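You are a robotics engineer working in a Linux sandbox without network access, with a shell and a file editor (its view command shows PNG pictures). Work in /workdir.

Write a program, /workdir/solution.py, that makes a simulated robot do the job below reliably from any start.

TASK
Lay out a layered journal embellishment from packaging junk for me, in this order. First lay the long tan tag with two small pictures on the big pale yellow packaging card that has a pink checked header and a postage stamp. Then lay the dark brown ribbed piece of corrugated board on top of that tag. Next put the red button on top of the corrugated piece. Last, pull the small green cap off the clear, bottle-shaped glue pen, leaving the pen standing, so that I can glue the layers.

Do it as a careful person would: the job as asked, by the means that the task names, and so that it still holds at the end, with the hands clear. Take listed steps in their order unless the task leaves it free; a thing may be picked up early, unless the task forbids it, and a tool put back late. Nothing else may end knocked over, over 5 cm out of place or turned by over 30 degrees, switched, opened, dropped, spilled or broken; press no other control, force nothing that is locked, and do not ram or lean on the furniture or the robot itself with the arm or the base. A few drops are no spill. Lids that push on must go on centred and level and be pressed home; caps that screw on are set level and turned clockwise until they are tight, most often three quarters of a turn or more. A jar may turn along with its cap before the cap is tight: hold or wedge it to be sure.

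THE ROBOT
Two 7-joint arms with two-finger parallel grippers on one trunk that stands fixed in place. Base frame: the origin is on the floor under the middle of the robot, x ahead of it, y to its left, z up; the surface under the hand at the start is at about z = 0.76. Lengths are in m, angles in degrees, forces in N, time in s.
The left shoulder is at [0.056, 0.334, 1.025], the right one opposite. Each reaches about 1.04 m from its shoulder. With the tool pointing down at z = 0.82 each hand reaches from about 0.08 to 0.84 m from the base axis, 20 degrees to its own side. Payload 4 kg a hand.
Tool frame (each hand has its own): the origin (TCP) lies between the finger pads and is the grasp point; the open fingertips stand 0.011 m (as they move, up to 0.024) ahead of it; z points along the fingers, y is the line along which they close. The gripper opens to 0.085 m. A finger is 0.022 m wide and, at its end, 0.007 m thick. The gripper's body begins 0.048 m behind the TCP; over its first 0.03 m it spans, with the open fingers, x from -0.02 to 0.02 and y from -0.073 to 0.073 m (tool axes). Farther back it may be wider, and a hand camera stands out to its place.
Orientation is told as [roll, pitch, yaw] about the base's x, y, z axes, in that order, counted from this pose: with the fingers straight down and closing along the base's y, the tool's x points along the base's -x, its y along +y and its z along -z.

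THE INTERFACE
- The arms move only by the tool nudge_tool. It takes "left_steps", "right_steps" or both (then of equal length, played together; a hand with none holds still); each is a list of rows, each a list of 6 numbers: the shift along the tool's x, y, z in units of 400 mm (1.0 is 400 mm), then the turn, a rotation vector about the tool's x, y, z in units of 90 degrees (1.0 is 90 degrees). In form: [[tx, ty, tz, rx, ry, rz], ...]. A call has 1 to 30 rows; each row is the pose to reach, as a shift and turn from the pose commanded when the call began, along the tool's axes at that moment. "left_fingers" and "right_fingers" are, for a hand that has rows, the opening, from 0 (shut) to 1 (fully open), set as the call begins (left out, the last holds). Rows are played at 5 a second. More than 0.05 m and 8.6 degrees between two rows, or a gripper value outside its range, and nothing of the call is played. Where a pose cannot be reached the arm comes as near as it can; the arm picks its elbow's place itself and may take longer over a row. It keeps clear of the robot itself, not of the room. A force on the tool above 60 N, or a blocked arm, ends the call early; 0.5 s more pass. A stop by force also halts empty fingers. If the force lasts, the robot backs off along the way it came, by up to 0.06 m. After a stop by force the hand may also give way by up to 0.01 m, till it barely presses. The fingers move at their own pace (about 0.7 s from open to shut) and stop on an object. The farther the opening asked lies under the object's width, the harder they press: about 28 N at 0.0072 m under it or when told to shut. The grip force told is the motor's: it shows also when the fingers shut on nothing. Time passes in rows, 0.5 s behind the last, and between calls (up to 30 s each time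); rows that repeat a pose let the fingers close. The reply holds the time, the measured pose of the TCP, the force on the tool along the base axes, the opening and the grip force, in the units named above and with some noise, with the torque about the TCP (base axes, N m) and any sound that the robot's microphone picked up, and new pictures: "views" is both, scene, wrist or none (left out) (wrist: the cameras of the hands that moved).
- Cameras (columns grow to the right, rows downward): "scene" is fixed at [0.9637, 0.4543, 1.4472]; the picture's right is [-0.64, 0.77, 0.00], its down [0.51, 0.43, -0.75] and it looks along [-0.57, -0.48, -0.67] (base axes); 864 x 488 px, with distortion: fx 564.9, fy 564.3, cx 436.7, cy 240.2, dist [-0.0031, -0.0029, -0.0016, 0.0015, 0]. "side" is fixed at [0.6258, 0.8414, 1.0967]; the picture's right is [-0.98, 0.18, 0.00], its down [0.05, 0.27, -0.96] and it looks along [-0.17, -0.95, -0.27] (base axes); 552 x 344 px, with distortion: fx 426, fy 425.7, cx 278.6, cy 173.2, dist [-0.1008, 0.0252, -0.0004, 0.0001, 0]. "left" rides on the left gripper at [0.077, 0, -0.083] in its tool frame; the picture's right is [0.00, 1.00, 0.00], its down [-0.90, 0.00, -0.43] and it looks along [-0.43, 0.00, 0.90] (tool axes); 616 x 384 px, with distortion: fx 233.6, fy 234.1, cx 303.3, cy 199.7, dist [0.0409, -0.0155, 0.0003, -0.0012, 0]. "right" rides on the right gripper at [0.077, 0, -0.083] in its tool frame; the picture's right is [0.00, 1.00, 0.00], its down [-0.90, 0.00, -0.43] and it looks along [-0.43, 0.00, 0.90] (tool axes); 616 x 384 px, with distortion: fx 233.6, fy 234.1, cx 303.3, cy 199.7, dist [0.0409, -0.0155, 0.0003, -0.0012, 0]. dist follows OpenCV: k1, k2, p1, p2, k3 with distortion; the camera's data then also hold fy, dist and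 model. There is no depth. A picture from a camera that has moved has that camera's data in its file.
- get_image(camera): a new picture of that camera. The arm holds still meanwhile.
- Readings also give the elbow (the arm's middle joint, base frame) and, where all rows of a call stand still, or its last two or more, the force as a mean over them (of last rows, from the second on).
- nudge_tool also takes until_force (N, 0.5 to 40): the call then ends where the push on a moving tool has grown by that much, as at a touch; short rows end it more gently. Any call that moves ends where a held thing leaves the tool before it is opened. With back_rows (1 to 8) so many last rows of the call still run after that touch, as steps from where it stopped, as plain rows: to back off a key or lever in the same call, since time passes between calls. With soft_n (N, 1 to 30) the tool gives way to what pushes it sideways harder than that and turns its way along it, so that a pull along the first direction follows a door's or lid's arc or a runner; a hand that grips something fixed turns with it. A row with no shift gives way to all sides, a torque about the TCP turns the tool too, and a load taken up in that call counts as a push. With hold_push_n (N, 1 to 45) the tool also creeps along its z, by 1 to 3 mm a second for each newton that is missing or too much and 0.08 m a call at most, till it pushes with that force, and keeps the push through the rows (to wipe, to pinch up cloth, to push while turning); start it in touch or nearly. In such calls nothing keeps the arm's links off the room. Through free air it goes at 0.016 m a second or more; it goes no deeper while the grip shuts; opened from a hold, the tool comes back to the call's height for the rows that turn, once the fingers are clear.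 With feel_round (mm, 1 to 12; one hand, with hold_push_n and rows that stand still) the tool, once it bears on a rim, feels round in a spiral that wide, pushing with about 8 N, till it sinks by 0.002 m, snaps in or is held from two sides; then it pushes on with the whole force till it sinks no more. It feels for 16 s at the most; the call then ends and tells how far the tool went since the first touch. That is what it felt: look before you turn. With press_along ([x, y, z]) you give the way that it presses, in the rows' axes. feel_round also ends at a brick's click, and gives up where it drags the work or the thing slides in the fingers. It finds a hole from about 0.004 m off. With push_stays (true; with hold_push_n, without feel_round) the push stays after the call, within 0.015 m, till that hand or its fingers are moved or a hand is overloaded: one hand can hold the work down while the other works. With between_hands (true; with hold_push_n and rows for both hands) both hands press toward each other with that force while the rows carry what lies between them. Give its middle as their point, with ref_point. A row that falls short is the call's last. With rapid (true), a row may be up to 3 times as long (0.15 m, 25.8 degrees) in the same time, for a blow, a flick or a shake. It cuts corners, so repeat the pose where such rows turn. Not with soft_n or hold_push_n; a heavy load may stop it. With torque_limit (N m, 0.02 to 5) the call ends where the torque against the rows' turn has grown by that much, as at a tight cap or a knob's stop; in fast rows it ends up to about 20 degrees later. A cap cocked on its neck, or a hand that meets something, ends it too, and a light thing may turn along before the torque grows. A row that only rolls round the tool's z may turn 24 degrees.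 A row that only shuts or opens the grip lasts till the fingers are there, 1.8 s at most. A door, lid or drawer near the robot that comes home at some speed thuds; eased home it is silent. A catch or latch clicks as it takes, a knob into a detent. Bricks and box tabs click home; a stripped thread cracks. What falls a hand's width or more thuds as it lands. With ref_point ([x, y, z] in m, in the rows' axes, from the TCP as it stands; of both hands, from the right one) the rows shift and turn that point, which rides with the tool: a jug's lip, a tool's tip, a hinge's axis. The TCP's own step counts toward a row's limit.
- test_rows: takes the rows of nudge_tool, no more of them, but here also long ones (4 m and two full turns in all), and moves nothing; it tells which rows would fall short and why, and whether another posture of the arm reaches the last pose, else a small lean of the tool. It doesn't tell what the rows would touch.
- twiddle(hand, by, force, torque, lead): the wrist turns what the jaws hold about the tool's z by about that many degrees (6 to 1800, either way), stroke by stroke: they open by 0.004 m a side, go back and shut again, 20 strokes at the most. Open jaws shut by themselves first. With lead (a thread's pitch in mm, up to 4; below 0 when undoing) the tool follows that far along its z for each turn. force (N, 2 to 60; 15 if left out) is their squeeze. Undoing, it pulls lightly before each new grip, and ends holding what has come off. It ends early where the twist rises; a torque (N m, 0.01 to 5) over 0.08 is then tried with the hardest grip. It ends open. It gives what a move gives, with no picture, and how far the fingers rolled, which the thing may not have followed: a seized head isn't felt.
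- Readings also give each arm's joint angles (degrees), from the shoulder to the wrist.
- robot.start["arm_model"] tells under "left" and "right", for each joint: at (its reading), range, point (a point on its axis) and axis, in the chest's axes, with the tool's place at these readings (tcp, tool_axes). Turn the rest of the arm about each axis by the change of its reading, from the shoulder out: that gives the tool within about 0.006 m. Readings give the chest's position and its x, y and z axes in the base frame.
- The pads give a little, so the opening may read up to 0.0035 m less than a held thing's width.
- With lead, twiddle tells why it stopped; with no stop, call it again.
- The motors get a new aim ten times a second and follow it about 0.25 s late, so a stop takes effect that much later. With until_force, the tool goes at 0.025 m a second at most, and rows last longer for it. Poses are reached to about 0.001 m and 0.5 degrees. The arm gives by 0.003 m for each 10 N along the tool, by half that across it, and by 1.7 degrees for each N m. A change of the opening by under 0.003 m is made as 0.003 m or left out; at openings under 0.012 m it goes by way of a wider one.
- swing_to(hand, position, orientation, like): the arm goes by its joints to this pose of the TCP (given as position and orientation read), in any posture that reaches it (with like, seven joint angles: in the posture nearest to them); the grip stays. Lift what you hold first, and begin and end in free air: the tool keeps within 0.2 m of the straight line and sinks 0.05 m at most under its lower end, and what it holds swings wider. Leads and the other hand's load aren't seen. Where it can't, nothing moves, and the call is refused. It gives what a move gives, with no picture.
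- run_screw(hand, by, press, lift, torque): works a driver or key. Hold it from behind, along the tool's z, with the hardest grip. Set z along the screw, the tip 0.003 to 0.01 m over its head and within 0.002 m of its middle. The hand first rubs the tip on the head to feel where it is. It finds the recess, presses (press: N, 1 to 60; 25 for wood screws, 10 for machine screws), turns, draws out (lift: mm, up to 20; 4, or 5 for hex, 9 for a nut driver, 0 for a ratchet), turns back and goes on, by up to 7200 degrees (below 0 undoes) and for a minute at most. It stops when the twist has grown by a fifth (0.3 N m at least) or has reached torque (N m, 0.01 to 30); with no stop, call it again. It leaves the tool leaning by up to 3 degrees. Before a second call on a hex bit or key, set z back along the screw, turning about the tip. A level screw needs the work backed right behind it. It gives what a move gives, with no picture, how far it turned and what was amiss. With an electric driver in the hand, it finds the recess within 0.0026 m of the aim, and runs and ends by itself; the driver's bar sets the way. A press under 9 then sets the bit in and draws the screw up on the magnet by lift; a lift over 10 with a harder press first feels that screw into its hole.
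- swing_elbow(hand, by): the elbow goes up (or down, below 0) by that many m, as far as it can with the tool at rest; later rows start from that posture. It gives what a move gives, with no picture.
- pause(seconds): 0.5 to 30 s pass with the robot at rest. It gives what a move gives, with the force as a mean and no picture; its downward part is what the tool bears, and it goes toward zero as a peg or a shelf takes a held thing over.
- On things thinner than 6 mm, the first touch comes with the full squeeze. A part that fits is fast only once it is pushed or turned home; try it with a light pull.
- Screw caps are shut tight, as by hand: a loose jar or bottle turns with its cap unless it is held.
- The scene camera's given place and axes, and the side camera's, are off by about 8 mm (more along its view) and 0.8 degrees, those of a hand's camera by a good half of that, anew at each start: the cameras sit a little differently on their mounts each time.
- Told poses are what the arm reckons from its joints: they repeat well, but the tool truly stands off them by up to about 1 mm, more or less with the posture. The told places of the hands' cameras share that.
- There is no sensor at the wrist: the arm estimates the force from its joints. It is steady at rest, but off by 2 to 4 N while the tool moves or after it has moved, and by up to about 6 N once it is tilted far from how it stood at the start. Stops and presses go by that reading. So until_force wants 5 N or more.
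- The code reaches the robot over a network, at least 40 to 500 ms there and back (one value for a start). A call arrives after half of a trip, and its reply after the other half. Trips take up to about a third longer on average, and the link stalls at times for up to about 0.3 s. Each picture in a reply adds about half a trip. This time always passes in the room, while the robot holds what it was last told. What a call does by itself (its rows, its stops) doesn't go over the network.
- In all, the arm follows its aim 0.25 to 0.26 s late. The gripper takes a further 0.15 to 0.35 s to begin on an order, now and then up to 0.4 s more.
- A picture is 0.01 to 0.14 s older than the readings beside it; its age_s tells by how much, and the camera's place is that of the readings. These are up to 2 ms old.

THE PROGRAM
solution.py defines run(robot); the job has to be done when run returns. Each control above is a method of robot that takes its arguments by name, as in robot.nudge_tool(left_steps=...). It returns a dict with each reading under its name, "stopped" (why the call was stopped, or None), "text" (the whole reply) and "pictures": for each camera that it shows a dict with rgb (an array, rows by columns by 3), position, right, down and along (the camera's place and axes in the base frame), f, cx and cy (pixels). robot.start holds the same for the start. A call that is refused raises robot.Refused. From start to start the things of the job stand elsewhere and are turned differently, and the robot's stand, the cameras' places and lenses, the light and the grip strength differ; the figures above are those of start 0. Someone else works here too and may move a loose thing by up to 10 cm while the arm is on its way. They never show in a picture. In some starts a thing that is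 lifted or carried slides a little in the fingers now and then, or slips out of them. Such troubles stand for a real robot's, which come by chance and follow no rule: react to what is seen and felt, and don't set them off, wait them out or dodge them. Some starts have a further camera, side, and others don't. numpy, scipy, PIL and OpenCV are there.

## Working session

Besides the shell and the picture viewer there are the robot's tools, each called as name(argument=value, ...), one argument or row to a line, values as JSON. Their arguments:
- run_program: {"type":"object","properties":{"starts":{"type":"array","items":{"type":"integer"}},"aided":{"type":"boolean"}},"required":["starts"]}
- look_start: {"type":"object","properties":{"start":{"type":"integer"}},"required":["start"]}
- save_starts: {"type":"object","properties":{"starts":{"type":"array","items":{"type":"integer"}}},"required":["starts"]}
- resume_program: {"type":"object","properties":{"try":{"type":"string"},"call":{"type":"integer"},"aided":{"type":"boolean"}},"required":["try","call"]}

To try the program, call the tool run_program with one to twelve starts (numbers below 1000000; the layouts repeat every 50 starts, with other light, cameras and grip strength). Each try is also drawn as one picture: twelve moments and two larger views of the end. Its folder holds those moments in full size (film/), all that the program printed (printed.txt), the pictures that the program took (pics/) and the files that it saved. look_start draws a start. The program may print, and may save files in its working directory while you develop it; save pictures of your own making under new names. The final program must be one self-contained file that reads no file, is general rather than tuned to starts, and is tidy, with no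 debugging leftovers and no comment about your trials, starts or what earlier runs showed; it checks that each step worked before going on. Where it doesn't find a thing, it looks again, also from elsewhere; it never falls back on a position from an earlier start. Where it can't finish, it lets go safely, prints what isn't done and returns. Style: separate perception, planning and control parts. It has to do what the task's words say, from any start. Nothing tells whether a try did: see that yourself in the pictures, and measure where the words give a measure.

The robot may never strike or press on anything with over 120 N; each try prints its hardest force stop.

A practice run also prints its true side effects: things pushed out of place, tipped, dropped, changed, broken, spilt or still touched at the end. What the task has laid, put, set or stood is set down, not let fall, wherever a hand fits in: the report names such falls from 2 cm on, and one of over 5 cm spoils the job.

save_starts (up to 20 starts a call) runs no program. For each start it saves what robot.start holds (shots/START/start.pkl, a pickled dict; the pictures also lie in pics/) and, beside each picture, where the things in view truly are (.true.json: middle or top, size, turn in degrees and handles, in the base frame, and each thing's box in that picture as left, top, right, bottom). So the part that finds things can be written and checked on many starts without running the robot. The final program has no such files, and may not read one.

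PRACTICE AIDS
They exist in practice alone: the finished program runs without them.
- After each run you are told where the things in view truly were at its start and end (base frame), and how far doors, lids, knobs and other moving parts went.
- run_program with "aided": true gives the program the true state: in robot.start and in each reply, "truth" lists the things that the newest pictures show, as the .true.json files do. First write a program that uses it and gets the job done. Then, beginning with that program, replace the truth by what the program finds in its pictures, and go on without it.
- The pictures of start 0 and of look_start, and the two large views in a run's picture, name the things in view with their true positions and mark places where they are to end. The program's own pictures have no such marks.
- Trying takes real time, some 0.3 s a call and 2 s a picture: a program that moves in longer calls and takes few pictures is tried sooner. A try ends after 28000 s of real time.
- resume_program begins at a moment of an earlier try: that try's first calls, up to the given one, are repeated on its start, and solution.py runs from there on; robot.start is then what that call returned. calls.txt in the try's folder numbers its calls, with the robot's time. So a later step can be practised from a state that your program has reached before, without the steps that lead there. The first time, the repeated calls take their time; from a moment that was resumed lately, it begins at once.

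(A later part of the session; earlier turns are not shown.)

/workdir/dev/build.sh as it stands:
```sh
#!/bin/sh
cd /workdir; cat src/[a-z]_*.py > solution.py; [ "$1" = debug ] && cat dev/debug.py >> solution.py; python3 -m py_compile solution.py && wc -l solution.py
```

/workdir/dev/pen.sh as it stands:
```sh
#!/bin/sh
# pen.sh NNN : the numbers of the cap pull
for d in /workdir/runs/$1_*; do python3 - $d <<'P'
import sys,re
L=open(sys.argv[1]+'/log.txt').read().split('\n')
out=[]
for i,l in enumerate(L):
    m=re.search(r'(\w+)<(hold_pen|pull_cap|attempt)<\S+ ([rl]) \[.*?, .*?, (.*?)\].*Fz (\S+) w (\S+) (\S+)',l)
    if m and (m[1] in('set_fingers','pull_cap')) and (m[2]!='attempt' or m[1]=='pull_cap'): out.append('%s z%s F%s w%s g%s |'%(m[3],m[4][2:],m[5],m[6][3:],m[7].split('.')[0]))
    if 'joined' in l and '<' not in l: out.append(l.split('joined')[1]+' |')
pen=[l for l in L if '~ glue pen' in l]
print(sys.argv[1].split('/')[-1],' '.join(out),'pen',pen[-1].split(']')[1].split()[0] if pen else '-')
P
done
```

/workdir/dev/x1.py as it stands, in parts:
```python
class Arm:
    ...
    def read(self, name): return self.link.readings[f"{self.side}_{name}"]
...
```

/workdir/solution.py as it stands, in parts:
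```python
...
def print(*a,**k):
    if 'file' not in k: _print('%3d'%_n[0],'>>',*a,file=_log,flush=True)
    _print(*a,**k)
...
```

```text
truly, at the end (base frame, m): finished kraft tag middle [0.717, 0.194, 0.763], turned 7.0 degrees; cream hang card with a checked header middle [0.728, 0.196, 0.762], turned -85.0 degrees; piece of inked corrugated board middle [0.712, 0.201, 0.764], turned -71.0 degrees; red button middle [0.71, 0.195, 0.767], turned 45.0 degrees; glue pen middle [0.786, 0.081, 0.818], turned -116.0 degrees; blue button middle [0.515, 0.32, 0.761], turned -90.0 degrees; short white slip of paper middle [0.6, -0.4, 0.76], its own corners [[0.591, -0.389, 0.76], [0.608, -0.411, 0.76], [0.612, -0.408, 0.76], [0.612, -0.408, 0.76]], 100% lying open; barcode flap of the game carton middle [0.689, 0.402, 0.771], turned to -0.6 degrees (shut -5.0, open 150.0); long white offcut middle [0.724, 0.486, 0.76], turned -89.0 degrees; blue side tab of the game carton middle [0.716, 0.319, 0.771], turned to -0.3 degrees (shut -5.0, open 150.0); blank manila tag middle [0.71, 0.6, 0.76], turned -84.0 degrees
truly, parts that move: staple magazine turns from 0 (shut) to 4 (open) degrees: -0 at the start, -0 to -0 on the way, -0 at the end; stapler arm turns from 0 (shut) to 7 (open) degrees: -0 at the start, -0 to -0 on the way, -0 at the end; barcode flap of the game carton turns from -5 (shut) to 150 (open) degrees: -0 at the start, -0.6 to -0 on the way, -0.6 at the end; blue side tab of the game carton turns from -5 (shut) to 150 (open) degrees: -0 at the start, -0.3 to -0 on the way, -0.3 at the end; punch lever turns from 0 (shut) to 22 (open) degrees: -0 at the start, -0 to -0 on the way, -0 at the end; narrow dust flap of the white box turns from 155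 (shut) to 0 (open) degrees: -0 at the start, -0 to -0 on the way, -0 at the end
Done: looking over the table.
Done: laying the tag on the card.
Done: laying the corrugated piece on the tag.
Done: putting the red button on the piece.
Done: pulling the cap off the glue pen.
Done: setting the cap down.
Done: checking the layers and clearing the hands.

start 59: the program ran to its end; ended at 370 s after 176 calls; force stops 0; side effects: none; picture: runs/045_start59/film.png
truly, at the start (base frame, m): finished kraft tag middle [0.434, -0.27, 0.761], turned -91.0 degrees; cream hang card with a checked header middle [0.727, 0.095, 0.762], turned -85.0 degrees; piece of inked corrugated board middle [0.575, -0.133, 0.761], turned 37.0 degrees; red button middle [0.531, 0.032, 0.761], turned -70.0 degrees; glue pen middle [0.786, -0.018, 0.818], turned -116.0 degrees; strip of white gauze middle [0.645, -0.33, 0.761], its own corners [[0.623, -0.26, 0.761], [0.631, -0.405, 0.76], [0.667, -0.403, 0.76], [0.657, -0.256, 0.762]], 96% lying open; blue button middle [0.515, 0.22, 0.761], turned -90.0 degrees; short white slip of paper middle [0.6, -0.5, 0.76], its own corners [[0.591, -0.489, 0.76], [0.607, -0.511, 0.76], [0.612, -0.508, 0.76], [0.612, -0.508, 0.76]], 100% lying open; strip of peeled liner middle [0.75, -0.23, 0.76], turned -90.0 degrees; rose-gold stapler middle [0.729, -0.111, 0.774], turned 13.0 degrees; cap of the glue pen middle [0.785, -0.019, 0.871], turned -116.0 degrees; staple magazine middle [0.727, -0.1, 0.774], turned to -0.0 degrees (shut 0.0, open 4.0); stapler arm middle [0.73, -0.078, 0.774], turned to -0.0 degrees (shut 0.0, open 7.0); punch lever middle [0.805, -0.42, 0.81], turned to -0.0 degrees (shut 0.0, open 22.0);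 blue side tab of the game carton middle [0.717, 0.219, 0.772], turned to -0.0 degrees (shut -5.0, open 150.0); plain white card middle [0.753, 0.107, 0.76], turned -97.0 degrees
truly, at the end (base frame, m): finished kraft tag middle [0.717, 0.095, 0.763], turned 8.0 degrees; cream hang card with a checked header middle [0.728, 0.095, 0.762], turned -85.0 degrees; piece of inked corrugated board middle [0.709, 0.09, 0.764], turned 110.0 degrees; red button middle [0.71, 0.096, 0.767], turned -30.0 degrees; glue pen middle [0.787, -0.018, 0.818], turned -116.0 degrees; short white slip of paper middle [0.6, -0.5, 0.76], its own corners [[0.591, -0.489, 0.76], [0.607, -0.511, 0.76], [0.612, -0.508, 0.76], [0.612, -0.508, 0.76]], 100% lying open; blue button middle [0.515, 0.22, 0.761], turned -90.0 degrees; strip of white gauze middle [0.645, -0.33, 0.761], its own corners [[0.623, -0.26, 0.761], [0.631, -0.405, 0.76], [0.667, -0.403, 0.76], [0.657, -0.256, 0.762]], 96% lying open; barcode flap of the game carton middle [0.689, 0.302, 0.771], turned to -0.6 degrees (shut -5.0, open 150.0); blank manila tag middle [0.71, 0.5, 0.76], turned -84.0 degrees; long white offcut middle [0.724, 0.386, 0.76], turned -89.0 degrees; punch lever middle [0.805, -0.42, 0.81], turned to -0.0 degrees (shut 0.0, open 22.0); blue side tab of the game carton middle [0.717, 0.219, 0.771], turned to -0.2 degrees (shut -5.0, open 150.0)
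truly, parts that move: staple magazine turns from 0 (shut) to 4 (open) degrees: -0 at the start, -0 to -0 on the way, -0 at the end; stapler arm turns from 0 (shut) to 7 (open) degrees: -0 at the start, -0 to -0 on the way, -0 at the end; punch lever turns from 0 (shut) to 22 (open) degrees: -0 at the start, -0 to -0 on the way, -0 at the end; blue side tab of the game carton turns from -5 (shut) to 150 (open) degrees: -0 at the start, -0.2 to -0 on the way, -0.2 at the end; barcode flap of the game carton turns from -5 (shut) to 150 (open) degrees: -0 at the start, -0.6 to -0 on the way, -0.6 at the end; narrow dust flap of the white box turns from 155 (shut) to 0 (open) degrees: -0 at the start, -0 to -0 on the way, -0 at the end
Done: looking over the table.
Done: laying the tag on the card.
Trouble: the corrugated piece is no longer where it was.
Done: laying the corrugated piece on the tag.
Done: putting the red button on the piece.
Done: pulling the cap off the glue pen.
Done: setting the cap down.
Done: checking the layers and clearing the hands.

start 60: the program ran to its end; ended at 396 s after 171 calls; force stops 0; side effects: none; picture: runs/045_start60/film.png
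truly, at the start (base frame, m): finished kraft tag middle [0.451, -0.205, 0.761], turned 147.0 degrees; cream hang card with a checked header middle [0.727, 0.195, 0.762], turned -85.0 degrees; piece of inked corrugated board middle [0.551, -0.016, 0.761], turned 22.0 degrees; red button middle [0.45, 0.197, 0.761], turned 172.0 degrees; glue pen middle [0.786, 0.082, 0.818], turned -116.0 degrees; blue button middle [0.515, 0.32, 0.761], turned -90.0 degrees; strip of white gauze middle [0.645, -0.23, 0.761], its own corners [[0.623, -0.16, 0.761], [0.631, -0.305, 0.76], [0.667, -0.303, 0.76], [0.657, -0.156, 0.762]], 96% lying open; cap of the glue pen middle [0.785, 0.081, 0.871], turned -116.0 degrees; blue side tab of the game carton middle [0.717, 0.319, 0.772], turned to -0.0 degrees (shut -5.0, open 150.0); plain white card middle [0.753, 0.207, 0.76], turned -97.0 degrees; stapler arm middle [0.73, 0.022, 0.774], turned to -0.0 degrees (shut 0.0, open 7.0); staple magazine middle [0.727, 0.0, 0.774], turned to -0.0 degrees (shut 0.0, open 4.0); short white slip of paper middle [0.6, -0.4, 0.76], its own corners [[0.591, -0.389, 0.76], [0.607, -0.411, 0.76], [0.612, -0.408, 0.76], [0.612, -0.408, 0.76]], 100% lying open; strip of peeled liner middle [0.75, -0.13, 0.76], turned -90.0 degrees; barcode flap of the game carton middle [0.689, 0.402, 0.772], turned to -0.0 degrees (shut -5.0, open 150.0); rose-gold stapler middle [0.729, -0.011, 0.774], turned 13.0 degrees
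truly, at the end (base frame, m): finished kraft tag middle [0.71, 0.197, 0.762], turned -173.0 degrees; cream hang card with a checked header middle [0.727, 0.195, 0.762], turned -85.0 degrees; piece of inked corrugated board middle [0.713, 0.19, 0.764], turned 110.0 degrees; red button middle [0.715, 0.195, 0.767], turned -160.0 degrees; glue pen middle [0.786, 0.082, 0.818], turned -116.0 degrees; blue button middle [0.515, 0.32, 0.761], turned -90.0 degrees; short white slip of paper middle [0.6, -0.4, 0.76], its own corners [[0.591, -0.389, 0.76], [0.607, -0.411, 0.76], [0.612, -0.408, 0.76], [0.612, -0.408, 0.76]], 100% lying open; barcode flap of the game carton middle [0.689, 0.402, 0.771], turned to -0.6 degrees (shut -5.0, open 150.0); strip of white gauze middle [0.645, -0.23, 0.761], its own corners [[0.623, -0.16, 0.761], [0.631, -0.305, 0.76], [0.667, -0.303, 0.76], [0.657, -0.156, 0.762]], 96% lying open; long white offcut middle [0.724, 0.486, 0.76], turned -89.0 degrees; blue side tab of the game carton middle [0.717, 0.319, 0.771], turned to -0.3 degrees (shut -5.0, open 150.0); blank manila tag middle [0.71, 0.6, 0.76], turned -84.0 degrees
truly, parts that move: blue side tab of the game carton turns from -5 (shut) to 150 (open) degrees: -0 at the start, -0.3 to -0 on the way, -0.3 at the end; stapler arm turns from 0 (shut) to 7 (open) degrees: -0 at the start, -0 to -0 on the way, -0 at the end; staple magazine turns from 0 (shut) to 4 (open) degrees: -0 at the start, -0 to -0 on the way, -0 at the end; barcode flap of the game carton turns from -5 (shut) to 150 (open) degrees: -0 at the start, -0.6 to -0 on the way, -0.6 at the end; punch lever turns from 0 (shut) to 22 (open) degrees: -0 at the start, -0 to -0 on the way, -0 at the end; narrow dust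 flap of the white box turns from 155 (shut) to 0 (open) degrees: -0 at the start, -0 to -0 on the way, -0 at the end
Done: looking over the table.
Done: laying the tag on the card.
Done: laying the corrugated piece on the tag.
Done: putting the red button on the piece.
Done: pulling the cap off the glue pen.
Done: setting the cap down.
Done: checking the layers and clearing the hands.

start 62: the program ran to its end; ended at 368 s after 176 calls; force stops 0; side effects: none; picture: runs/045_start62/film.png
truly, at the start (base frame, m): finished kraft tag middle [0.437, -0.211, 0.761], turned -158.0 degrees; cream hang card with a checked header middle [0.727, 0.095, 0.762], turned -85.0 degrees; piece of inked corrugated board middle [0.487, 0.063, 0.761], turned -51.0 degrees; red button middle [0.528, 0.183, 0.761], turned -91.0 degrees; glue pen middle [0.786, -0.018, 0.818], turned -116.0 degrees; blue button middle [0.515, 0.22, 0.761], turned -90.0 degrees; blue side tab of the game carton middle [0.717, 0.219, 0.772], turned to -0.0 degrees (shut -5.0, open 150.0); barcode flap of the game carton middle [0.689, 0.302, 0.772], turned to -0.0 degrees (shut -5.0, open 150.0); strip of white gauze middle [0.645, -0.33, 0.761], its own corners [[0.623, -0.26, 0.761], [0.631, -0.405, 0.76], [0.667, -0.403, 0.76], [0.657, -0.256, 0.762]], 96% lying open; plain white card middle [0.753, 0.107, 0.76], turned -97.0 degrees; cap of the glue pen middle [0.785, -0.019, 0.871], turned -116.0 degrees; windmill postage stamp middle [0.803, 0.127, 0.763], turned -86.0 degrees; long white offcut middle [0.724, 0.386, 0.76], turned -89.0 degrees; rose-gold stapler middle [0.729, -0.111, 0.774], turned 13.0 degrees; strip of peeled liner middle [0.75, -0.23,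 0.76], turned -90.0 degrees; short white slip of paper middle [0.6, -0.5, 0.76], its own corners [[0.591, -0.489, 0.76], [0.607, -0.511, 0.76], [0.612, -0.508, 0.76], [0.612, -0.508, 0.76]], 100% lying open
truly, at the end (base frame, m): finished kraft tag middle [0.717, 0.092, 0.763], turned 7.0 degrees; cream hang card with a checked header middle [0.727, 0.095, 0.762], turned -85.0 degrees; piece of inked corrugated board middle [0.712, 0.099, 0.764], turned -69.0 degrees; red button middle [0.71, 0.092, 0.767], turned -25.0 degrees; glue pen middle [0.786, -0.018, 0.818], turned -116.0 degrees; short white slip of paper middle [0.6, -0.5, 0.76], its own corners [[0.591, -0.489, 0.76], [0.607, -0.511, 0.76], [0.612, -0.508, 0.76], [0.612, -0.508, 0.76]], 100% lying open; blue button middle [0.515, 0.22, 0.761], turned -90.0 degrees; barcode flap of the game carton middle [0.689, 0.302, 0.771], turned to -0.6 degrees (shut -5.0, open 150.0); blank manila tag middle [0.71, 0.5, 0.76], turned -84.0 degrees; long white offcut middle [0.724, 0.386, 0.76], turned -89.0 degrees; punch lever middle [0.805, -0.42, 0.81], turned to -0.0 degrees (shut 0.0, open 22.0); blue side tab of the game carton middle [0.717, 0.219, 0.771], turned to -0.3 degrees (shut -5.0, open 150.0)
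truly, parts that move: blue side tab of the game carton turns from -5 (shut) to 150 (open) degrees: -0 at the start, -0.3 to -0 on the way, -0.3 at the end; barcode flap of the game carton turns from -5 (shut) to 150 (open) degrees: -0 at the start, -0.6 to -0 on the way, -0.6 at the end; stapler arm turns from 0 (shut) to 7 (open) degrees: -0 at the start, -0 to -0 on the way, -0 at the end; punch lever turns from 0 (shut) to 22 (open) degrees: -0 at the start, -0 to -0 on the way, -0 at the end; staple magazine turns from 0 (shut) to 4 (open) degrees: -0 at the start, -0 to -0 on the way, -0 at the end; narrow dust flap of the white box turns from 155 (shut) to 0 (open) degrees: -0 at the start, -0 to -0 on the way, -0 at the end
Done: looking over the table.
Done: laying the tag on the card.
Done: laying the corrugated piece on the tag.
Done: putting the red button on the piece.
Done: pulling the cap off the glue pen.
Done: setting the cap down.
Done: checking the layers and clearing the hands.

start 63: the program ran to its end; ended at 357 s after 162 calls; force stops 0; side effects: none; picture: runs/045_start63/film.png
truly, at the start (base frame, m): finished kraft tag middle [0.417, -0.234, 0.761], turned 137.0 degrees; cream hang card with a checked header middle [0.727, 0.195, 0.762], turned -85.0 degrees; piece of inked corrugated board middle [0.437, 0.143, 0.761], turned 150.0 degrees; red button middle [0.411, -0.04, 0.761], turned 143.0 degrees; glue pen middle [0.786, 0.082, 0.818], turned -116.0 degrees; blue button middle [0.515, 0.32, 0.761], turned -90.0 degrees; strip of white gauze middle [0.645, -0.23, 0.761], its own corners [[0.623, -0.16, 0.761], [0.631, -0.305, 0.76], [0.667, -0.303, 0.76], [0.657, -0.156, 0.762]], 96% lying open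; short white slip of paper middle [0.6, -0.4, 0.76], its own corners [[0.591, -0.389, 0.76], [0.607, -0.411, 0.76], [0.612, -0.408, 0.76], [0.612, -0.408, 0.76]], 100% lying open; blue side tab of the game carton middle [0.717, 0.319, 0.772], turned to -0.0 degrees (shut -5.0, open 150.0); barcode flap of the game carton middle [0.689, 0.402, 0.772], turned to -0.0 degrees (shut -5.0, open 150.0); cap of the glue pen middle [0.785, 0.081, 0.871], turned -116.0 degrees; plain white card middle [0.753, 0.207, 0.76], turned -97.0 degrees; strip of peeled liner middle [0.75, -0.13, 0.76], turned -90.0 degrees; stapler arm middle [0.73, 0.022, 0.774], turned to -0.0 degrees (shut 0.0, open 7.0); punch lever middle [0.805, -0.32, 0.81], turned to -0.0 degrees (shut 0.0, open 22.0); windmill postage stamp middle [0.803, 0.227, 0.763], turned -86.0 degrees
truly, at the end (base frame, m): finished kraft tag middle [0.71, 0.196, 0.762], turned -173.0 degrees; cream hang card with a checked header middle [0.727, 0.195, 0.762], turned -85.0 degrees; piece of inked corrugated board middle [0.713, 0.189, 0.764], turned 109.0 degrees; red button middle [0.714, 0.193, 0.767], turned -161.0 degrees; glue pen middle [0.787, 0.083, 0.818], turned -116.0 degrees; blue button middle [0.515, 0.32, 0.761], turned -90.0 degrees; short white slip of paper middle [0.6, -0.4, 0.76], its own corners [[0.591, -0.389, 0.76], [0.607, -0.411, 0.76], [0.612, -0.408, 0.76], [0.612, -0.408, 0.76]], 100% lying open; barcode flap of the game carton middle [0.689, 0.402, 0.771], turned to -0.6 degrees (shut -5.0, open 150.0); strip of white gauze middle [0.645, -0.23, 0.761], its own corners [[0.623, -0.16, 0.761], [0.631, -0.305, 0.76], [0.667, -0.303, 0.76], [0.657, -0.156, 0.762]], 96% lying open; long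 white offcut middle [0.724, 0.486, 0.76], turned -89.0 degrees; blue side tab of the game carton middle [0.717, 0.319, 0.771], turned to -0.3 degrees (shut -5.0, open 150.0); blank manila tag middle [0.71, 0.6, 0.76], turned -84.0 degrees
truly, parts that move: blue side tab of the game carton turns from -5 (shut) to 150 (open) degrees: -0 at the start, -0.3 to -0 on the way, -0.3 at the end; barcode flap of the game carton turns from -5 (shut) to 150 (open) degrees: -0 at the start, -0.6 to -0 on the way, -0.6 at the end; stapler arm turns from 0 (shut) to 7 (open) degrees: -0 at the start, -0 to -0 on the way, -0 at the end; punch lever turns from 0 (shut) to 22 (open) degrees: -0 at the start, -0 to -0 on the way, -0 at the end; staple magazine turns from 0 (shut) to 4 (open) degrees: -0 at the start, -0 to -0 on the way, -0 at the end; narrow dust flap of the white box turns from 155 (shut) to 0 (open) degrees: -0 at the start, -0 to -0 on the way, -0 at the end
Done: looking over the table.
Done: laying the tag on the card.
Done: laying the corrugated piece on the tag.
Done: putting the red button on the piece.
Done: pulling the cap off the glue pen.
Done: setting the cap down.
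Done: checking the layers and clearing the hands.

start 64: the program ran to its end; ended at 359 s after 170 calls; force stops 0; side effects: none; picture: runs/045_start64/film.png
truly, at the start (base frame, m): finished kraft tag middle [0.499, -0.245, 0.761], turned -110.0 degrees; cream hang card with a checked header middle [0.727, 0.145, 0.762], turned -85.0 degrees; piece of inked corrugated board middle [0.551, 0.111, 0.761], turned -100.0 degrees; red button middle [0.375, 0.031, 0.761], turned -109.0 degrees; glue pen middle [0.786, 0.032, 0.818], turned -116.0 degrees; strip of white gauze middle [0.645, -0.28, 0.761], its own corners [[0.623, -0.21, 0.761], [0.631, -0.355, 0.76], [0.667, -0.353, 0.76], [0.657, -0.206, 0.762]], 96% lying open; blue button middle [0.515, 0.27, 0.761], turned -90.0 degrees; strip of peeled liner middle [0.75, -0.18, 0.76], turned -90.0 degrees; rose-gold stapler middle [0.729, -0.061, 0.774], turned 13.0 degrees; staple magazine middle [0.727, -0.05, 0.774], turned to -0.0 degrees (shut 0.0, open 4.0); short white slip of paper middle [0.6, -0.45, 0.76], its own corners [[0.591, -0.439, 0.76], [0.607, -0.461, 0.76], [0.612, -0.458, 0.76], [0.612, -0.458, 0.76]], 100% lying open; stapler arm middle [0.73, -0.028, 0.774], turned to -0.0 degrees (shut 0.0, open 7.0); cap of the glue pen middle [0.785, 0.031, 0.871], turned -116.0 degrees; brown kraft card middle [0.76, -0.039, 0.76], turned -56.0 degrees; punch lever middle [0.805, -0.37, 0.81], turned to -0.0 degrees (shut 0.0, open 22.0); one-hole punch middle [0.79, -0.37, 0.78], turned -90.0 degrees
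truly, at the end (base frame, m): finished kraft tag middle [0.73, 0.146, 0.764], turned 6.0 degrees; cream hang card with a checked header middle [0.727, 0.145, 0.762], turned -85.0 degrees; piece of inked corrugated board middle [0.725, 0.151, 0.764], turned -70.0 degrees; red button middle [0.723, 0.145, 0.767], turned -77.0 degrees; glue pen middle [0.788, 0.032, 0.818], turned -117.0 degrees; short white slip of paper middle [0.6, -0.45, 0.76], its own corners [[0.591, -0.439, 0.76], [0.607, -0.461, 0.76], [0.612, -0.458, 0.76], [0.612, -0.458, 0.76]], 100% lying open; blue button middle [0.515, 0.27, 0.761], turned -90.0 degrees; strip of white gauze middle [0.645, -0.28, 0.761], its own corners [[0.623, -0.21, 0.761], [0.631, -0.355, 0.76], [0.667, -0.353, 0.76], [0.657, -0.206, 0.762]], 96% lying open; barcode flap of the game carton middle [0.689, 0.352, 0.771], turned to -0.5 degrees (shut -5.0, open 150.0); long white offcut middle [0.724, 0.436, 0.76], turned -89.0 degrees; blank manila tag middle [0.71, 0.55, 0.76], turned -84.0 degrees; blue side tab of the game carton middle [0.717, 0.269, 0.771], turned to -0.2 degrees (shut -5.0, open 150.0)
truly, parts that move: staple magazine turns from 0 (shut) to 4 (open) degrees: -0 at the start, -0 to -0 on the way, -0 at the end; stapler arm turns from 0 (shut) to 7 (open) degrees: -0 at the start, -0 to -0 on the way, -0 at the end; punch lever turns from 0 (shut) to 22 (open) degrees: -0 at the start, -0 to -0 on the way, -0 at the end; blue side tab of the game carton turns from -5 (shut) to 150 (open) degrees: -0 at the start, -0.2 to -0 on the way, -0.2 at the end; barcode flap of the game carton turns from -5 (shut) to 150 (open) degrees: -0 at the start, -0.5 to -0 on the way, -0.5 at the end; narrow dust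 flap of the white box turns from 155 (shut) to 0 (open) degrees: -0 at the start, -0 to -0 on the way, -0 at the end
Done: looking over the table.
Done: laying the tag on the card.
Done: laying the corrugated piece on the tag.
Done: putting the red button on the piece.
Done: pulling the cap off the glue pen.
Done: setting the cap down.
Done: checking the layers and clearing the hands.

start 66: the program ran to its end; ended at 415 s after 204 calls; force stops 0; side effects: none; picture: runs/045_start66/film.png
truly, at the start (base frame, m): finished kraft tag middle [0.477, -0.128, 0.761], turned 85.0 degrees; cream hang card with a checked header middle [0.727, 0.095, 0.762], turned -85.0 degrees; piece of inked corrugated board middle [0.413, 0.231, 0.761], turned 10.0 degrees; red button middle [0.395, -0.122, 0.761], turned -89.0 degrees; glue pen middle [0.786, -0.018, 0.818], turned -116.0 degrees; blue button middle [0.515, 0.22, 0.761], turned -90.0 degrees; strip of white gauze middle [0.645, -0.33, 0.761], its own corners [[0.623, -0.26, 0.761], [0.631, -0.405, 0.76], [0.667, -0.403, 0.76], [0.657, -0.256, 0.762]], 96% lying open; rose-gold stapler middle [0.729, -0.111, 0.774], turned 13.0 degrees; staple magazine middle [0.727, -0.1, 0.774], turned to -0.0 degrees (shut 0.0, open 4.0); stapler arm middle [0.73, -0.078, 0.774], turned to -0.0 degrees (shut 0.0, open 7.0); cap of the glue pen middle [0.785, -0.019, 0.871], turned -116.0 degrees; strip of peeled liner middle [0.75, -0.23, 0.76], turned -90.0 degrees; brown kraft card middle [0.76, -0.089, 0.76], turned -56.0 degrees; barcode flap of the game carton middle [0.689, 0.302, 0.772], turned to -0.0 degrees (shut -5.0, open 150.0); blue side tab of the game carton middle [0.717, 0.219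, 0.772], turned to -0.0 degrees (shut -5.0, open 150.0); pale yellow card middle [0.822, -0.178, 0.76], turned -96.0 degrees
truly, at the end (base frame, m): finished kraft tag middle [0.713, 0.096, 0.763], turned -173.0 degrees; cream hang card with a checked header middle [0.727, 0.095, 0.762], turned -85.0 degrees; piece of inked corrugated board middle [0.717, 0.091, 0.764], turned 109.0 degrees; red button middle [0.72, 0.098, 0.767], turned -41.0 degrees; glue pen middle [0.786, -0.018, 0.818], turned -116.0 degrees; short white slip of paper middle [0.6, -0.5, 0.76], its own corners [[0.591, -0.489, 0.76], [0.607, -0.511, 0.76], [0.612, -0.508, 0.76], [0.612, -0.508, 0.76]], 100% lying open; blue button middle [0.515, 0.22, 0.761], turned -90.0 degrees; strip of white gauze middle [0.645, -0.33, 0.761], its own corners [[0.623, -0.26, 0.761], [0.631, -0.405, 0.76], [0.667, -0.403, 0.76], [0.657, -0.256, 0.762]], 96% lying open; barcode flap of the game carton middle [0.689, 0.302, 0.771], turned to -0.6 degrees (shut -5.0, open 150.0); blank manila tag middle [0.71, 0.5, 0.76], turned -84.0 degrees; long white offcut middle [0.724, 0.386, 0.76], turned -89.0 degrees; blue side tab of the game carton middle [0.717, 0.219, 0.771], turned to -0.3 degrees (shut -5.0, open 150.0); punch lever middle [0.805, -0.42, 0.81], turned to -0.0 degrees (shut 0.0, open 22.0)
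truly, parts that move: staple magazine turns from 0 (shut) to 4 (open) degrees: -0 at the start, -0 to -0 on the way, -0 at the end; stapler arm turns from 0 (shut) to 7 (open) degrees: -0 at the start, -0 to -0 on the way, -0 at the end; barcode flap of the game carton turns from -5 (shut) to 150 (open) degrees: -0 at the start, -0.6 to -0 on the way, -0.6 at the end; blue side tab of the game carton turns from -5 (shut) to 150 (open) degrees: -0 at the start, -0.3 to -0 on the way, -0.3 at the end; punch lever turns from 0 (shut) to 22 (open) degrees: -0 at the start, -0 to -0 on the way, -0 at the end; narrow dust flap of the white box turns from 155 (shut) to 0 (open) degrees: -0 at the start, -0 to -0 on the way, -0 at the end
Done: looking over the table.
Done: laying the tag on the card.
Trouble: the left hand fell short: stopped in row 3 (left hand): the held thing left the tool; the commanded pose is now the measured one.
Done: laying the corrugated piece on the tag.
Done: putting the red button on the piece.
Done: pulling the cap off the glue pen.
Done: setting the cap down.
Done: checking the layers and clearing the hands.

start 67: the program ran to its end; ended at 396 s after 189 calls; force stops 0; side effects: none; picture: runs/045_start67/film.png
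truly, at the start (base frame, m): finished kraft tag middle [0.389, -0.351, 0.761], turned -75.0 degrees; cream hang card with a checked header middle [0.727, 0.145, 0.762], turned -85.0 degrees; piece of inked corrugated board middle [0.583, -0.066, 0.761], turned -11.0 degrees; red button middle [0.401, 0.172, 0.761], turned 39.0 degrees; glue pen middle [0.786, 0.032, 0.818], turned -116.0 degrees; blue button middle [0.515, 0.27, 0.761], turned -90.0 degrees; strip of white gauze middle [0.645, -0.28, 0.761], its own corners [[0.623, -0.21, 0.761], [0.631, -0.355, 0.76], [0.667, -0.353, 0.76], [0.657, -0.206, 0.762]], 96% lying open; cap of the glue pen middle [0.785, 0.031, 0.871], turned -116.0 degrees; short white slip of paper middle [0.6, -0.45, 0.76], its own corners [[0.591, -0.439, 0.76], [0.607, -0.461, 0.76], [0.612, -0.458, 0.76], [0.612, -0.458, 0.76]], 100% lying open; stapler arm middle [0.73, -0.028, 0.774], turned to -0.0 degrees (shut 0.0, open 7.0); staple magazine middle [0.727, -0.05, 0.774], turned to -0.0 degrees (shut 0.0, open 4.0); blue side tab of the game carton middle [0.717, 0.269, 0.772], turned to -0.0 degrees (shut -5.0, open 150.0); plain white card middle [0.753, 0.157, 0.76], turned -97.0 degrees; rose-gold stapler middle [0.729, -0.061, 0.774], turned 13.0 degrees; strip of peeled liner middle [0.75, -0.18, 0.76], turned -90.0 degrees
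truly, at the end (base frame, m): finished kraft tag middle [0.717, 0.142, 0.763], turned 7.0 degrees; cream hang card with a checked header middle [0.728, 0.145, 0.762], turned -85.0 degrees; piece of inked corrugated board middle [0.711, 0.141, 0.764], turned 109.0 degrees; red button middle [0.712, 0.146, 0.767], turned 71.0 degrees; glue pen middle [0.786, 0.032, 0.818], turned -116.0 degrees; short white slip of paper middle [0.6, -0.45, 0.76], its own corners [[0.591, -0.439, 0.76], [0.607, -0.461, 0.76], [0.612, -0.458, 0.76], [0.612, -0.458, 0.76]], 100% lying open; blue button middle [0.515, 0.27, 0.761], turned -90.0 degrees; strip of white gauze middle [0.645, -0.28, 0.761], its own corners [[0.623, -0.21, 0.761], [0.631, -0.355, 0.76], [0.667, -0.353, 0.76], [0.657, -0.206, 0.762]], 96% lying open; barcode flap of the game carton middle [0.689, 0.352, 0.771], turned to -0.6 degrees (shut -5.0, open 150.0); long white offcut middle [0.724, 0.436, 0.76], turned -89.0 degrees; blank manila tag middle [0.71, 0.55, 0.76], turned -84.0 degrees; blue side tab of the game carton middle [0.717, 0.269, 0.771], turned to -0.3 degrees (shut -5.0, open 150.0)
truly, parts that move: stapler arm turns from 0 (shut) to 7 (open) degrees: -0 at the start, -0 to -0 on the way, -0 at the end; staple magazine turns from 0 (shut) to 4 (open) degrees: -0 at the start, -0 to -0 on the way, -0 at the end; blue side tab of the game carton turns from -5 (shut) to 150 (open) degrees: -0 at the start, -0.3 to -0 on the way, -0.3 at the end; barcode flap of the game carton turns from -5 (shut) to 150 (open) degrees: -0 at the start, -0.6 to -0 on the way, -0.6 at the end; punch lever turns from 0 (shut) to 22 (open) degrees: -0 at the start, -0 to -0 on the way, -0 at the end; narrow dust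 flap of the white box turns from 155 (shut) to 0 (open) degrees: -0 at the start, -0 to -0 on the way, -0 at the end
Done: looking over the table.
Done: laying the tag on the card.
Done: laying the corrugated piece on the tag.
Done: putting the red button on the piece.
Done: pulling the cap off the glue pen.
Done: setting the cap down.
Done: checking the layers and clearing the hands.

start 68: the program ran to its end; ended at 523 s after 251 calls; force stops 0; side effects: none; picture: runs/045_start68/film.png
truly, at the start (base frame, m): finished kraft tag middle [0.416, -0.12, 0.761], turned 29.0 degrees; cream hang card with a checked header middle [0.727, 0.095, 0.762], turned -85.0 degrees; piece of inked corrugated board middle [0.443, 0.061, 0.761], turned 43.0 degrees; red button middle [0.432, -0.203, 0.761], turned 163.0 degrees; glue pen middle [0.786, -0.018, 0.818], turned -116.0 degrees; blue button middle [0.515, 0.22, 0.761], turned -90.0 degrees; strip of white gauze middle [0.645, -0.33, 0.761], its own corners [[0.623, -0.26, 0.761], [0.631, -0.405, 0.76], [0.667, -0.402, 0.76], [0.657, -0.256, 0.762]], 96% lying open; blue side tab of the game carton middle [0.716, 0.219, 0.772], turned to -0.0 degrees (shut -5.0, open 150.0); barcode flap of the game carton middle [0.689, 0.302, 0.772], turned to -0.0 degrees (shut -5.0, open 150.0); rose-gold stapler middle [0.729, -0.111, 0.774], turned 13.0 degrees; strip of peeled liner middle [0.75, -0.23, 0.76], turned -90.0 degrees; staple magazine middle [0.727, -0.1, 0.774], turned to -0.0 degrees (shut 0.0, open 4.0); stapler arm middle [0.73, -0.078, 0.774], turned to -0.0 degrees (shut 0.0, open 7.0); short white slip of paper middle [0.6, -0.5, 0.76], its own corners [[0.591, -0.489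, 0.76], [0.608, -0.511, 0.76], [0.612, -0.508, 0.76], [0.612, -0.508, 0.76]], 100% lying open; plain white card middle [0.753, 0.108, 0.76], turned -97.0 degrees; cap of the glue pen middle [0.785, -0.019, 0.871], turned -116.0 degrees
truly, at the end (base frame, m): finished kraft tag middle [0.717, 0.093, 0.763], turned 7.0 degrees; cream hang card with a checked header middle [0.728, 0.096, 0.762], turned -85.0 degrees; piece of inked corrugated board middle [0.712, 0.089, 0.764], turned 109.0 degrees; red button middle [0.712, 0.095, 0.767], turned 150.0 degrees; glue pen middle [0.786, -0.019, 0.818], turned -116.0 degrees; short white slip of paper middle [0.6, -0.5, 0.76], its own corners [[0.591, -0.489, 0.76], [0.608, -0.511, 0.76], [0.612, -0.508, 0.76], [0.612, -0.508, 0.76]], 100% lying open; blue button middle [0.515, 0.22, 0.761], turned -90.0 degrees; strip of white gauze middle [0.645, -0.33, 0.761], its own corners [[0.623, -0.26, 0.761], [0.631, -0.405, 0.76], [0.667, -0.402, 0.76], [0.657, -0.256, 0.762]], 96% lying open; barcode flap of the game carton middle [0.689, 0.302, 0.771], turned to -0.6 degrees (shut -5.0, open 150.0); blank manila tag middle [0.71, 0.5, 0.76], turned -84.0 degrees; long white offcut middle [0.724, 0.386, 0.76], turned -89.0 degrees; punch lever middle [0.805, -0.42, 0.81], turned to -0.0 degrees (shut 0.0, open 22.0); blue side tab of the game carton middle [0.716, 0.219, 0.771], turned to -0.3 degrees (shut -5.0, open 150.0)
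truly, parts that move: blue side tab of the game carton turns from -5 (shut) to 150 (open) degrees: -0 at the start, -0.3 to -0 on the way, -0.3 at the end; barcode flap of the game carton turns from -5 (shut) to 150 (open) degrees: -0 at the start, -0.6 to -0 on the way, -0.6 at the end; staple magazine turns from 0 (shut) to 4 (open) degrees: -0 at the start, -0 to -0 on the way, -0 at the end; stapler arm turns from 0 (shut) to 7 (open) degrees: -0 at the start, -0 to -0 on the way, -0 at the end; punch lever turns from 0 (shut) to 22 (open) degrees: -0 at the start, -0 to -0 on the way, -0 at the end; narrow dust flap of the white box turns from 155 (shut) to 0 (open) degrees: -0 at the start, -0 to -0 on the way, -0 at the end
Done: looking over the table.
Done: laying the tag on the card.
Done: laying the corrugated piece on the tag.
Done: putting the red button on the piece.
Done: pulling the cap off the glue pen.
Done: setting the cap down.
Done: checking the layers and clearing the hands.
```

```bash
cd /workdir; dev/pen.sh 045; for d in runs/045_*; do grep "~ cap of" $d/log.txt | tail -1; done
```

```text
045_start22 r z8431 F0.5 w262 g34 | l z8864 F1.8 w119 g35 | r z8446 F-2.2 w262 g34 | l z9093 F2.9 w119 g34 |  0.0 | r z843 F1.6 w262 g35 | pen -116.0
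045_start53 r z8431 F0.1 w264 g38 | l z8864 F1.3 w125 g38 | r z8444 F-3.6 w264 g37 | l z9101 F-1.5 w125 g37 |  0.0 | r z8432 F0.3 w264 g38 | pen -116.0
045_start56 r z8433 F-0.7 w264 g30 | l z8858 F1.8 w124 g30 | r z8451 F-4.1 w264 g31 | l z9098 F1.5 w124 g30 |  0.1 | r z8438 F1.4 w264 g30 | pen -116.0
045_start59 r z8432 F0.8 w264 g22 | l z8864 F-0.2 w124 g21 | r z8443 F-3.2 w264 g21 | l z9106 F-1.9 w124 g22 |  0.0 | r z8433 F2.8 w264 g22 | pen -116.0
045_start60 r z8432 F0.3 w264 g38 | l z8864 F0.0 w123 g39 | r z8444 F-2.5 w264 g38 | l z91 F-2.7 w123 g39 |  0.1 | r z8432 F2.0 w264 g38 | pen -116.0
045_start62 r z8429 F-2.3 w265 g32 | l z8862 F0.0 w124 g32 | r z8438 F-6.4 w265 g33 | l z9091 F-1.6 w124 g32 |  0.1 | r z8429 F-0.4 w265 g33 | pen -116.0
045_start63 r z8432 F2.8 w264 g35 | l z886 F0.2 w124 g35 | r z844 F0.3 w264 g35 | l z9097 F-1.5 w124 g36 |  0.0 | r z8435 F1.0 w264 g36 | pen -116.0
045_start64 r z8435 F1.8 w264 g20 | l z8858 F0.4 w124 g21 | r z8444 F0.0 w264 g20 | l z9088 F-0.6 w124 g20 |  0.3 | r z8435 F2.0 w264 g21 | pen -
045_start65 r z8427 F2.8 w264 g22 | l z8868 F0.8 w125 g21 | r z8441 F-0.5 w264 g21 | l z9103 F-0.1 w119 g22 |  0.0 | r z8428 F3.9 w264 g21 | pen -116.0
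045_start66 r z8428 F3.4 w264 g29 | l z8867 F3.3 w124 g30 | r z8444 F-1.4 w264 g29 | l z9096 F1.9 w124 g29 |  0.2 | r z8432 F3.6 w264 g30 | pen -116.0
045_start67 r z8428 F1.7 w264 g19 | l z8867 F-1.7 w124 g19 | r z8429 F-1.8 w264 g20 | l z9105 F-2.6 w124 g19 |  0.0 | r z8428 F1.7 w264 g19 | pen -116.0
045_start68 r z843 F2.8 w264 g34 | l z8867 F1.7 w124 g33 | r z8445 F-1.3 w264 g32 | l z9109 F0.0 w124 g33 |  0.0 | r z8432 F3.8 w264 g34 | pen -116.0
152       ~ cap of the glu [0.641, 0.029, 0.769] -118.0 3 [0.76, 0.779]
163       ~ cap of the glu [0.589, 0.03, 0.769] -119.0 2 [0.76, 0.779]
156       ~ cap of the glu [0.591, 0.08, 0.77] -117.0 1 [0.76, 0.779]
157       ~ cap of the glu [0.59, -0.02, 0.769] -118.0 3 [0.76, 0.779]
152       ~ cap of the glu [0.591, 0.081, 0.769] -116.0 1 [0.76, 0.779]
157       ~ cap of the glu [0.59, -0.02, 0.77] -118.0 2 [0.76, 0.779]
143       ~ cap of the glu [0.591, 0.08, 0.769] -116.0 3 [0.76, 0.779]
152       ~ cap of the glu [0.59, 0.031, 0.769] -120.0 0 [0.76, 0.779]
161       ~ cap of the glu [0.64, -0.02, 0.769] -121.0 1 [0.76, 0.779]
185       ~ cap of the glu [0.589, -0.02, 0.769] -119.0 3 [0.76, 0.779]
170       ~ cap of the glu [0.59, 0.031, 0.769] -119.0 0 [0.76, 0.779]
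232       ~ cap of the glu [0.59, -0.02, 0.77] -117.0 2 [0.76, 0.779]
```

View /workdir/runs/045_start68/film.png

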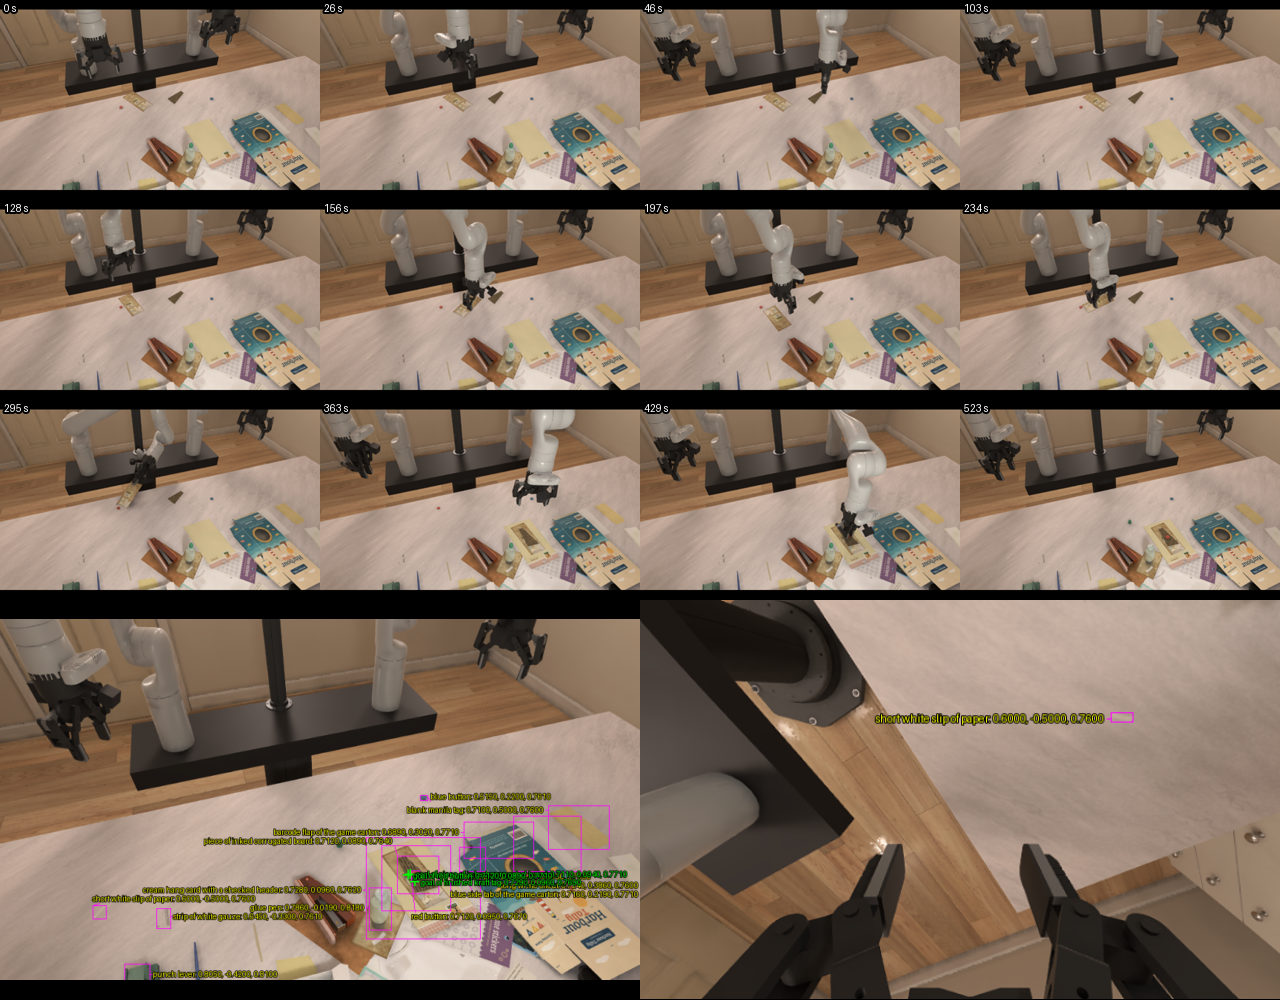

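```bash
cd /workdir; dev/build.sh; awk 'length>120{print FILENAME":"FNR": "length": "$0}' src/*.py; python3 -m pyflakes solution.py 2>&1 | head; python3 - <<'P'
import ast,re,collections
src=open('/workdir/solution.py').read()
t=ast.parse(src)
names=collections.Counter()
for n in ast.walk(t):
    if isinstance(n,ast.Name) and isinstance(n.ctx,ast.Load): names[n.id]+=1
    if isinstance(n,ast.Attribute) and isinstance(n.ctx,ast.Load): names[n.attr]+=1
for n in ast.walk(t):
    if isinstance(n,(ast.FunctionDef,ast.ClassDef)) and not names[n.name]: print('unused def',n.name)
    if isinstance(n,ast.Name) and isinstance(n.ctx,ast.Store) and not names[n.id] and n.id!='_': print('unused name',n.id)
    if isinstance(n,ast.Attribute) and isinstance(n.ctx,ast.Store) and not names[n.attr]: print('unused attr',n.attr)
    if isinstance(n,(ast.Import,ast.ImportFrom)):
        for a in n.names:
            if not names[(a.asname or a.name)]: print('unused import',a.name)
    if isinstance(n,ast.FunctionDef):
        used={m.id for m in ast.walk(n) if isinstance(m,ast.Name) and isinstance(m.ctx,ast.Load)}
        for a in n.args.args:
            if a.arg not in used and a.arg not in('self','_'): print('unused arg',n.name,a.arg)
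        for m in ast.walk(n):
            if isinstance(m,ast.Name) and isinstance(m.ctx,ast.Store) and m.id not in used and m.id!='_': print('unused local',n.name,m.id)
P
```

```text
1529 solution.py
src/b_camera.py:54: 122:         finger = [(0.013, inner, tip), (0.013, inner + 0.013, tip), (0.013, inner, -0.035), (0.016, inner + 0.024, -0.03)]
src/b_camera.py:55: 124:         links = [(0.02, inner + 0.002, -0.025), (0.02, inner + 0.032, -0.025), (0.02, 0.012, -0.055), (0.02, 0.076, -0.055)]
src/c_things.py:20: 121:     tan = np.minimum.reduce([ramp(red + yellow + 0.3 * dark, 0.21, 0.35), ramp(red, 0.24, 0.17), ramp(red, -0.05, 0.02)])
src/c_things.py:43: 121: # the test for its colour, how much its face must show that colour and its surroundings must not, and its possible turns.
src/c_things.py:53: 121: PIECE = Shape("corrugated piece", np.array([(-0.041, -0.0237), (0.0495, -0.009), (0.052, 0.0088), (-0.034, 0.0228)]), [],
src/c_things.py:100: 132:     return np.float32(cv2.erode(whole, None) > patches), np.float32(patches), np.float32((gap > 0.002 / cell - 0.1) & (gap <= band))
src/c_things.py:104: 127:     """The place within reach of the plan's middle that agrees best with the thing's form and colour, and how well; or None."""
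src/c_things.py:136: 122:     plan = Plan(view, place.centre, np.linalg.norm(shape.outline, axis=1).max() + 0.02, place.centre[2] + shape.thickness)
src/c_things.py:160: 122:             step = np.linalg.solve(levers.T * weights @ levers + np.diag([0.1, 0.1, 1e-4]), levers.T @ (weights * shifts))
src/c_things.py:208: 129:     """How far the held tag's middle is from where it would be if it sloped down from `end` in this direction, as far as seen."""
src/c_things.py:308: 122:     a, b = (cv2.remap(view.rgb, view.pixels(points).astype(np.float32), None, cv2.INTER_AREA) for view in (first, second))
src/d_planning.py:26: 123:     """Puts a point of the tool frame on the target, leaning only as the reach demands and best with both fingers level."""
src/d_planning.py:60: 121: # The side pushed, how far the fingers' middle is behind the tag's, their opening, the turn per metre and the most steps.
src/d_planning.py:159: 137:                 cost = costs[rows] + 3 * abs(push.lead - 0.042) + 0.2 * (side == "left") + steps * PUSH_STEP * (2 + abs(push.bend) / 300)
src/d_planning.py:185: 126:     middles, half = tag.centre + PUSH_STEP * np.arange(30)[:, None] * heading(direction), TAG_HALF_LENGTH * heading(direction)
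src/d_planning.py:298: 125: # How far a layer's middle may be from that of the one under it, along and across; and a factor that still has it well borne.
src/d_planning.py:308: 125: HEEL = np.array([-FINGER_WIDTH / 2, 0, tip_length(PINCHES[CAP.name].opening)])  # the fingertips' corner away from the camera
src/e_control.py:8: 121: SIDEWAYS, SIDEWAYS_JOINTS = Pose(np.array([0.33, -0.17, 0.93]), np.array([-70, 0, 45.0])), [70, 45, -17, 121, 55, 88, 95]
src/e_control.py:54: 123:         """Whether something that thick keeps the fingers apart. The grip force alone won't tell, as it lapses at times."""
src/e_control.py:99: 123:         self.move(shifted(start, max(0.0, top - start.position[2]) * UP), Pose(at_height(goal.position, top), goal.angles),
src/e_control.py:112: 131:         stopped = self.link.call("swing_to", hand=self.side, position=goal.position.tolist(), orientation=orientation, like=joints)
src/e_control.py:129: 123:         """Comes down gently till the hand bears on something, `deeper` than the goal at most; gives its height over it."""
src/f_job.py:67: 124:             under = [layer.thickness for layer, where in self.lower_layers(shape) if beyond(layer, where, place.centre) < 0]
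src/f_job.py:79: 123:             arm.travel(look_pose(arm.side, known.centre, easiest_yaw(arm.side, known.centre) + turn, height), FULL_OPENING)
src/f_job.py:173: 122:         """Takes the tag over the card while the left hand watches both; gives the landing that the hand is to aim for."""
src/f_job.py:183: 129:             arm.move(shifted(raised_tag_pose(far_end, direction, depth), TAG_CARRY * UP - short * heading(direction)), step=0.02)
src/f_job.py:366: 121:         arm.move(raised, shifted(raised, 0.11 * heading(bearing(spot - self.cap))), shifted(rest, 0.03 * UP), step=0.025)
python3.13: No module named pyflakes
unused arg is_green dark
unused def run
unused def __init__
unused def __init__
unused def __init__
unused def __init__
unused def __init__
unused def __init__
```

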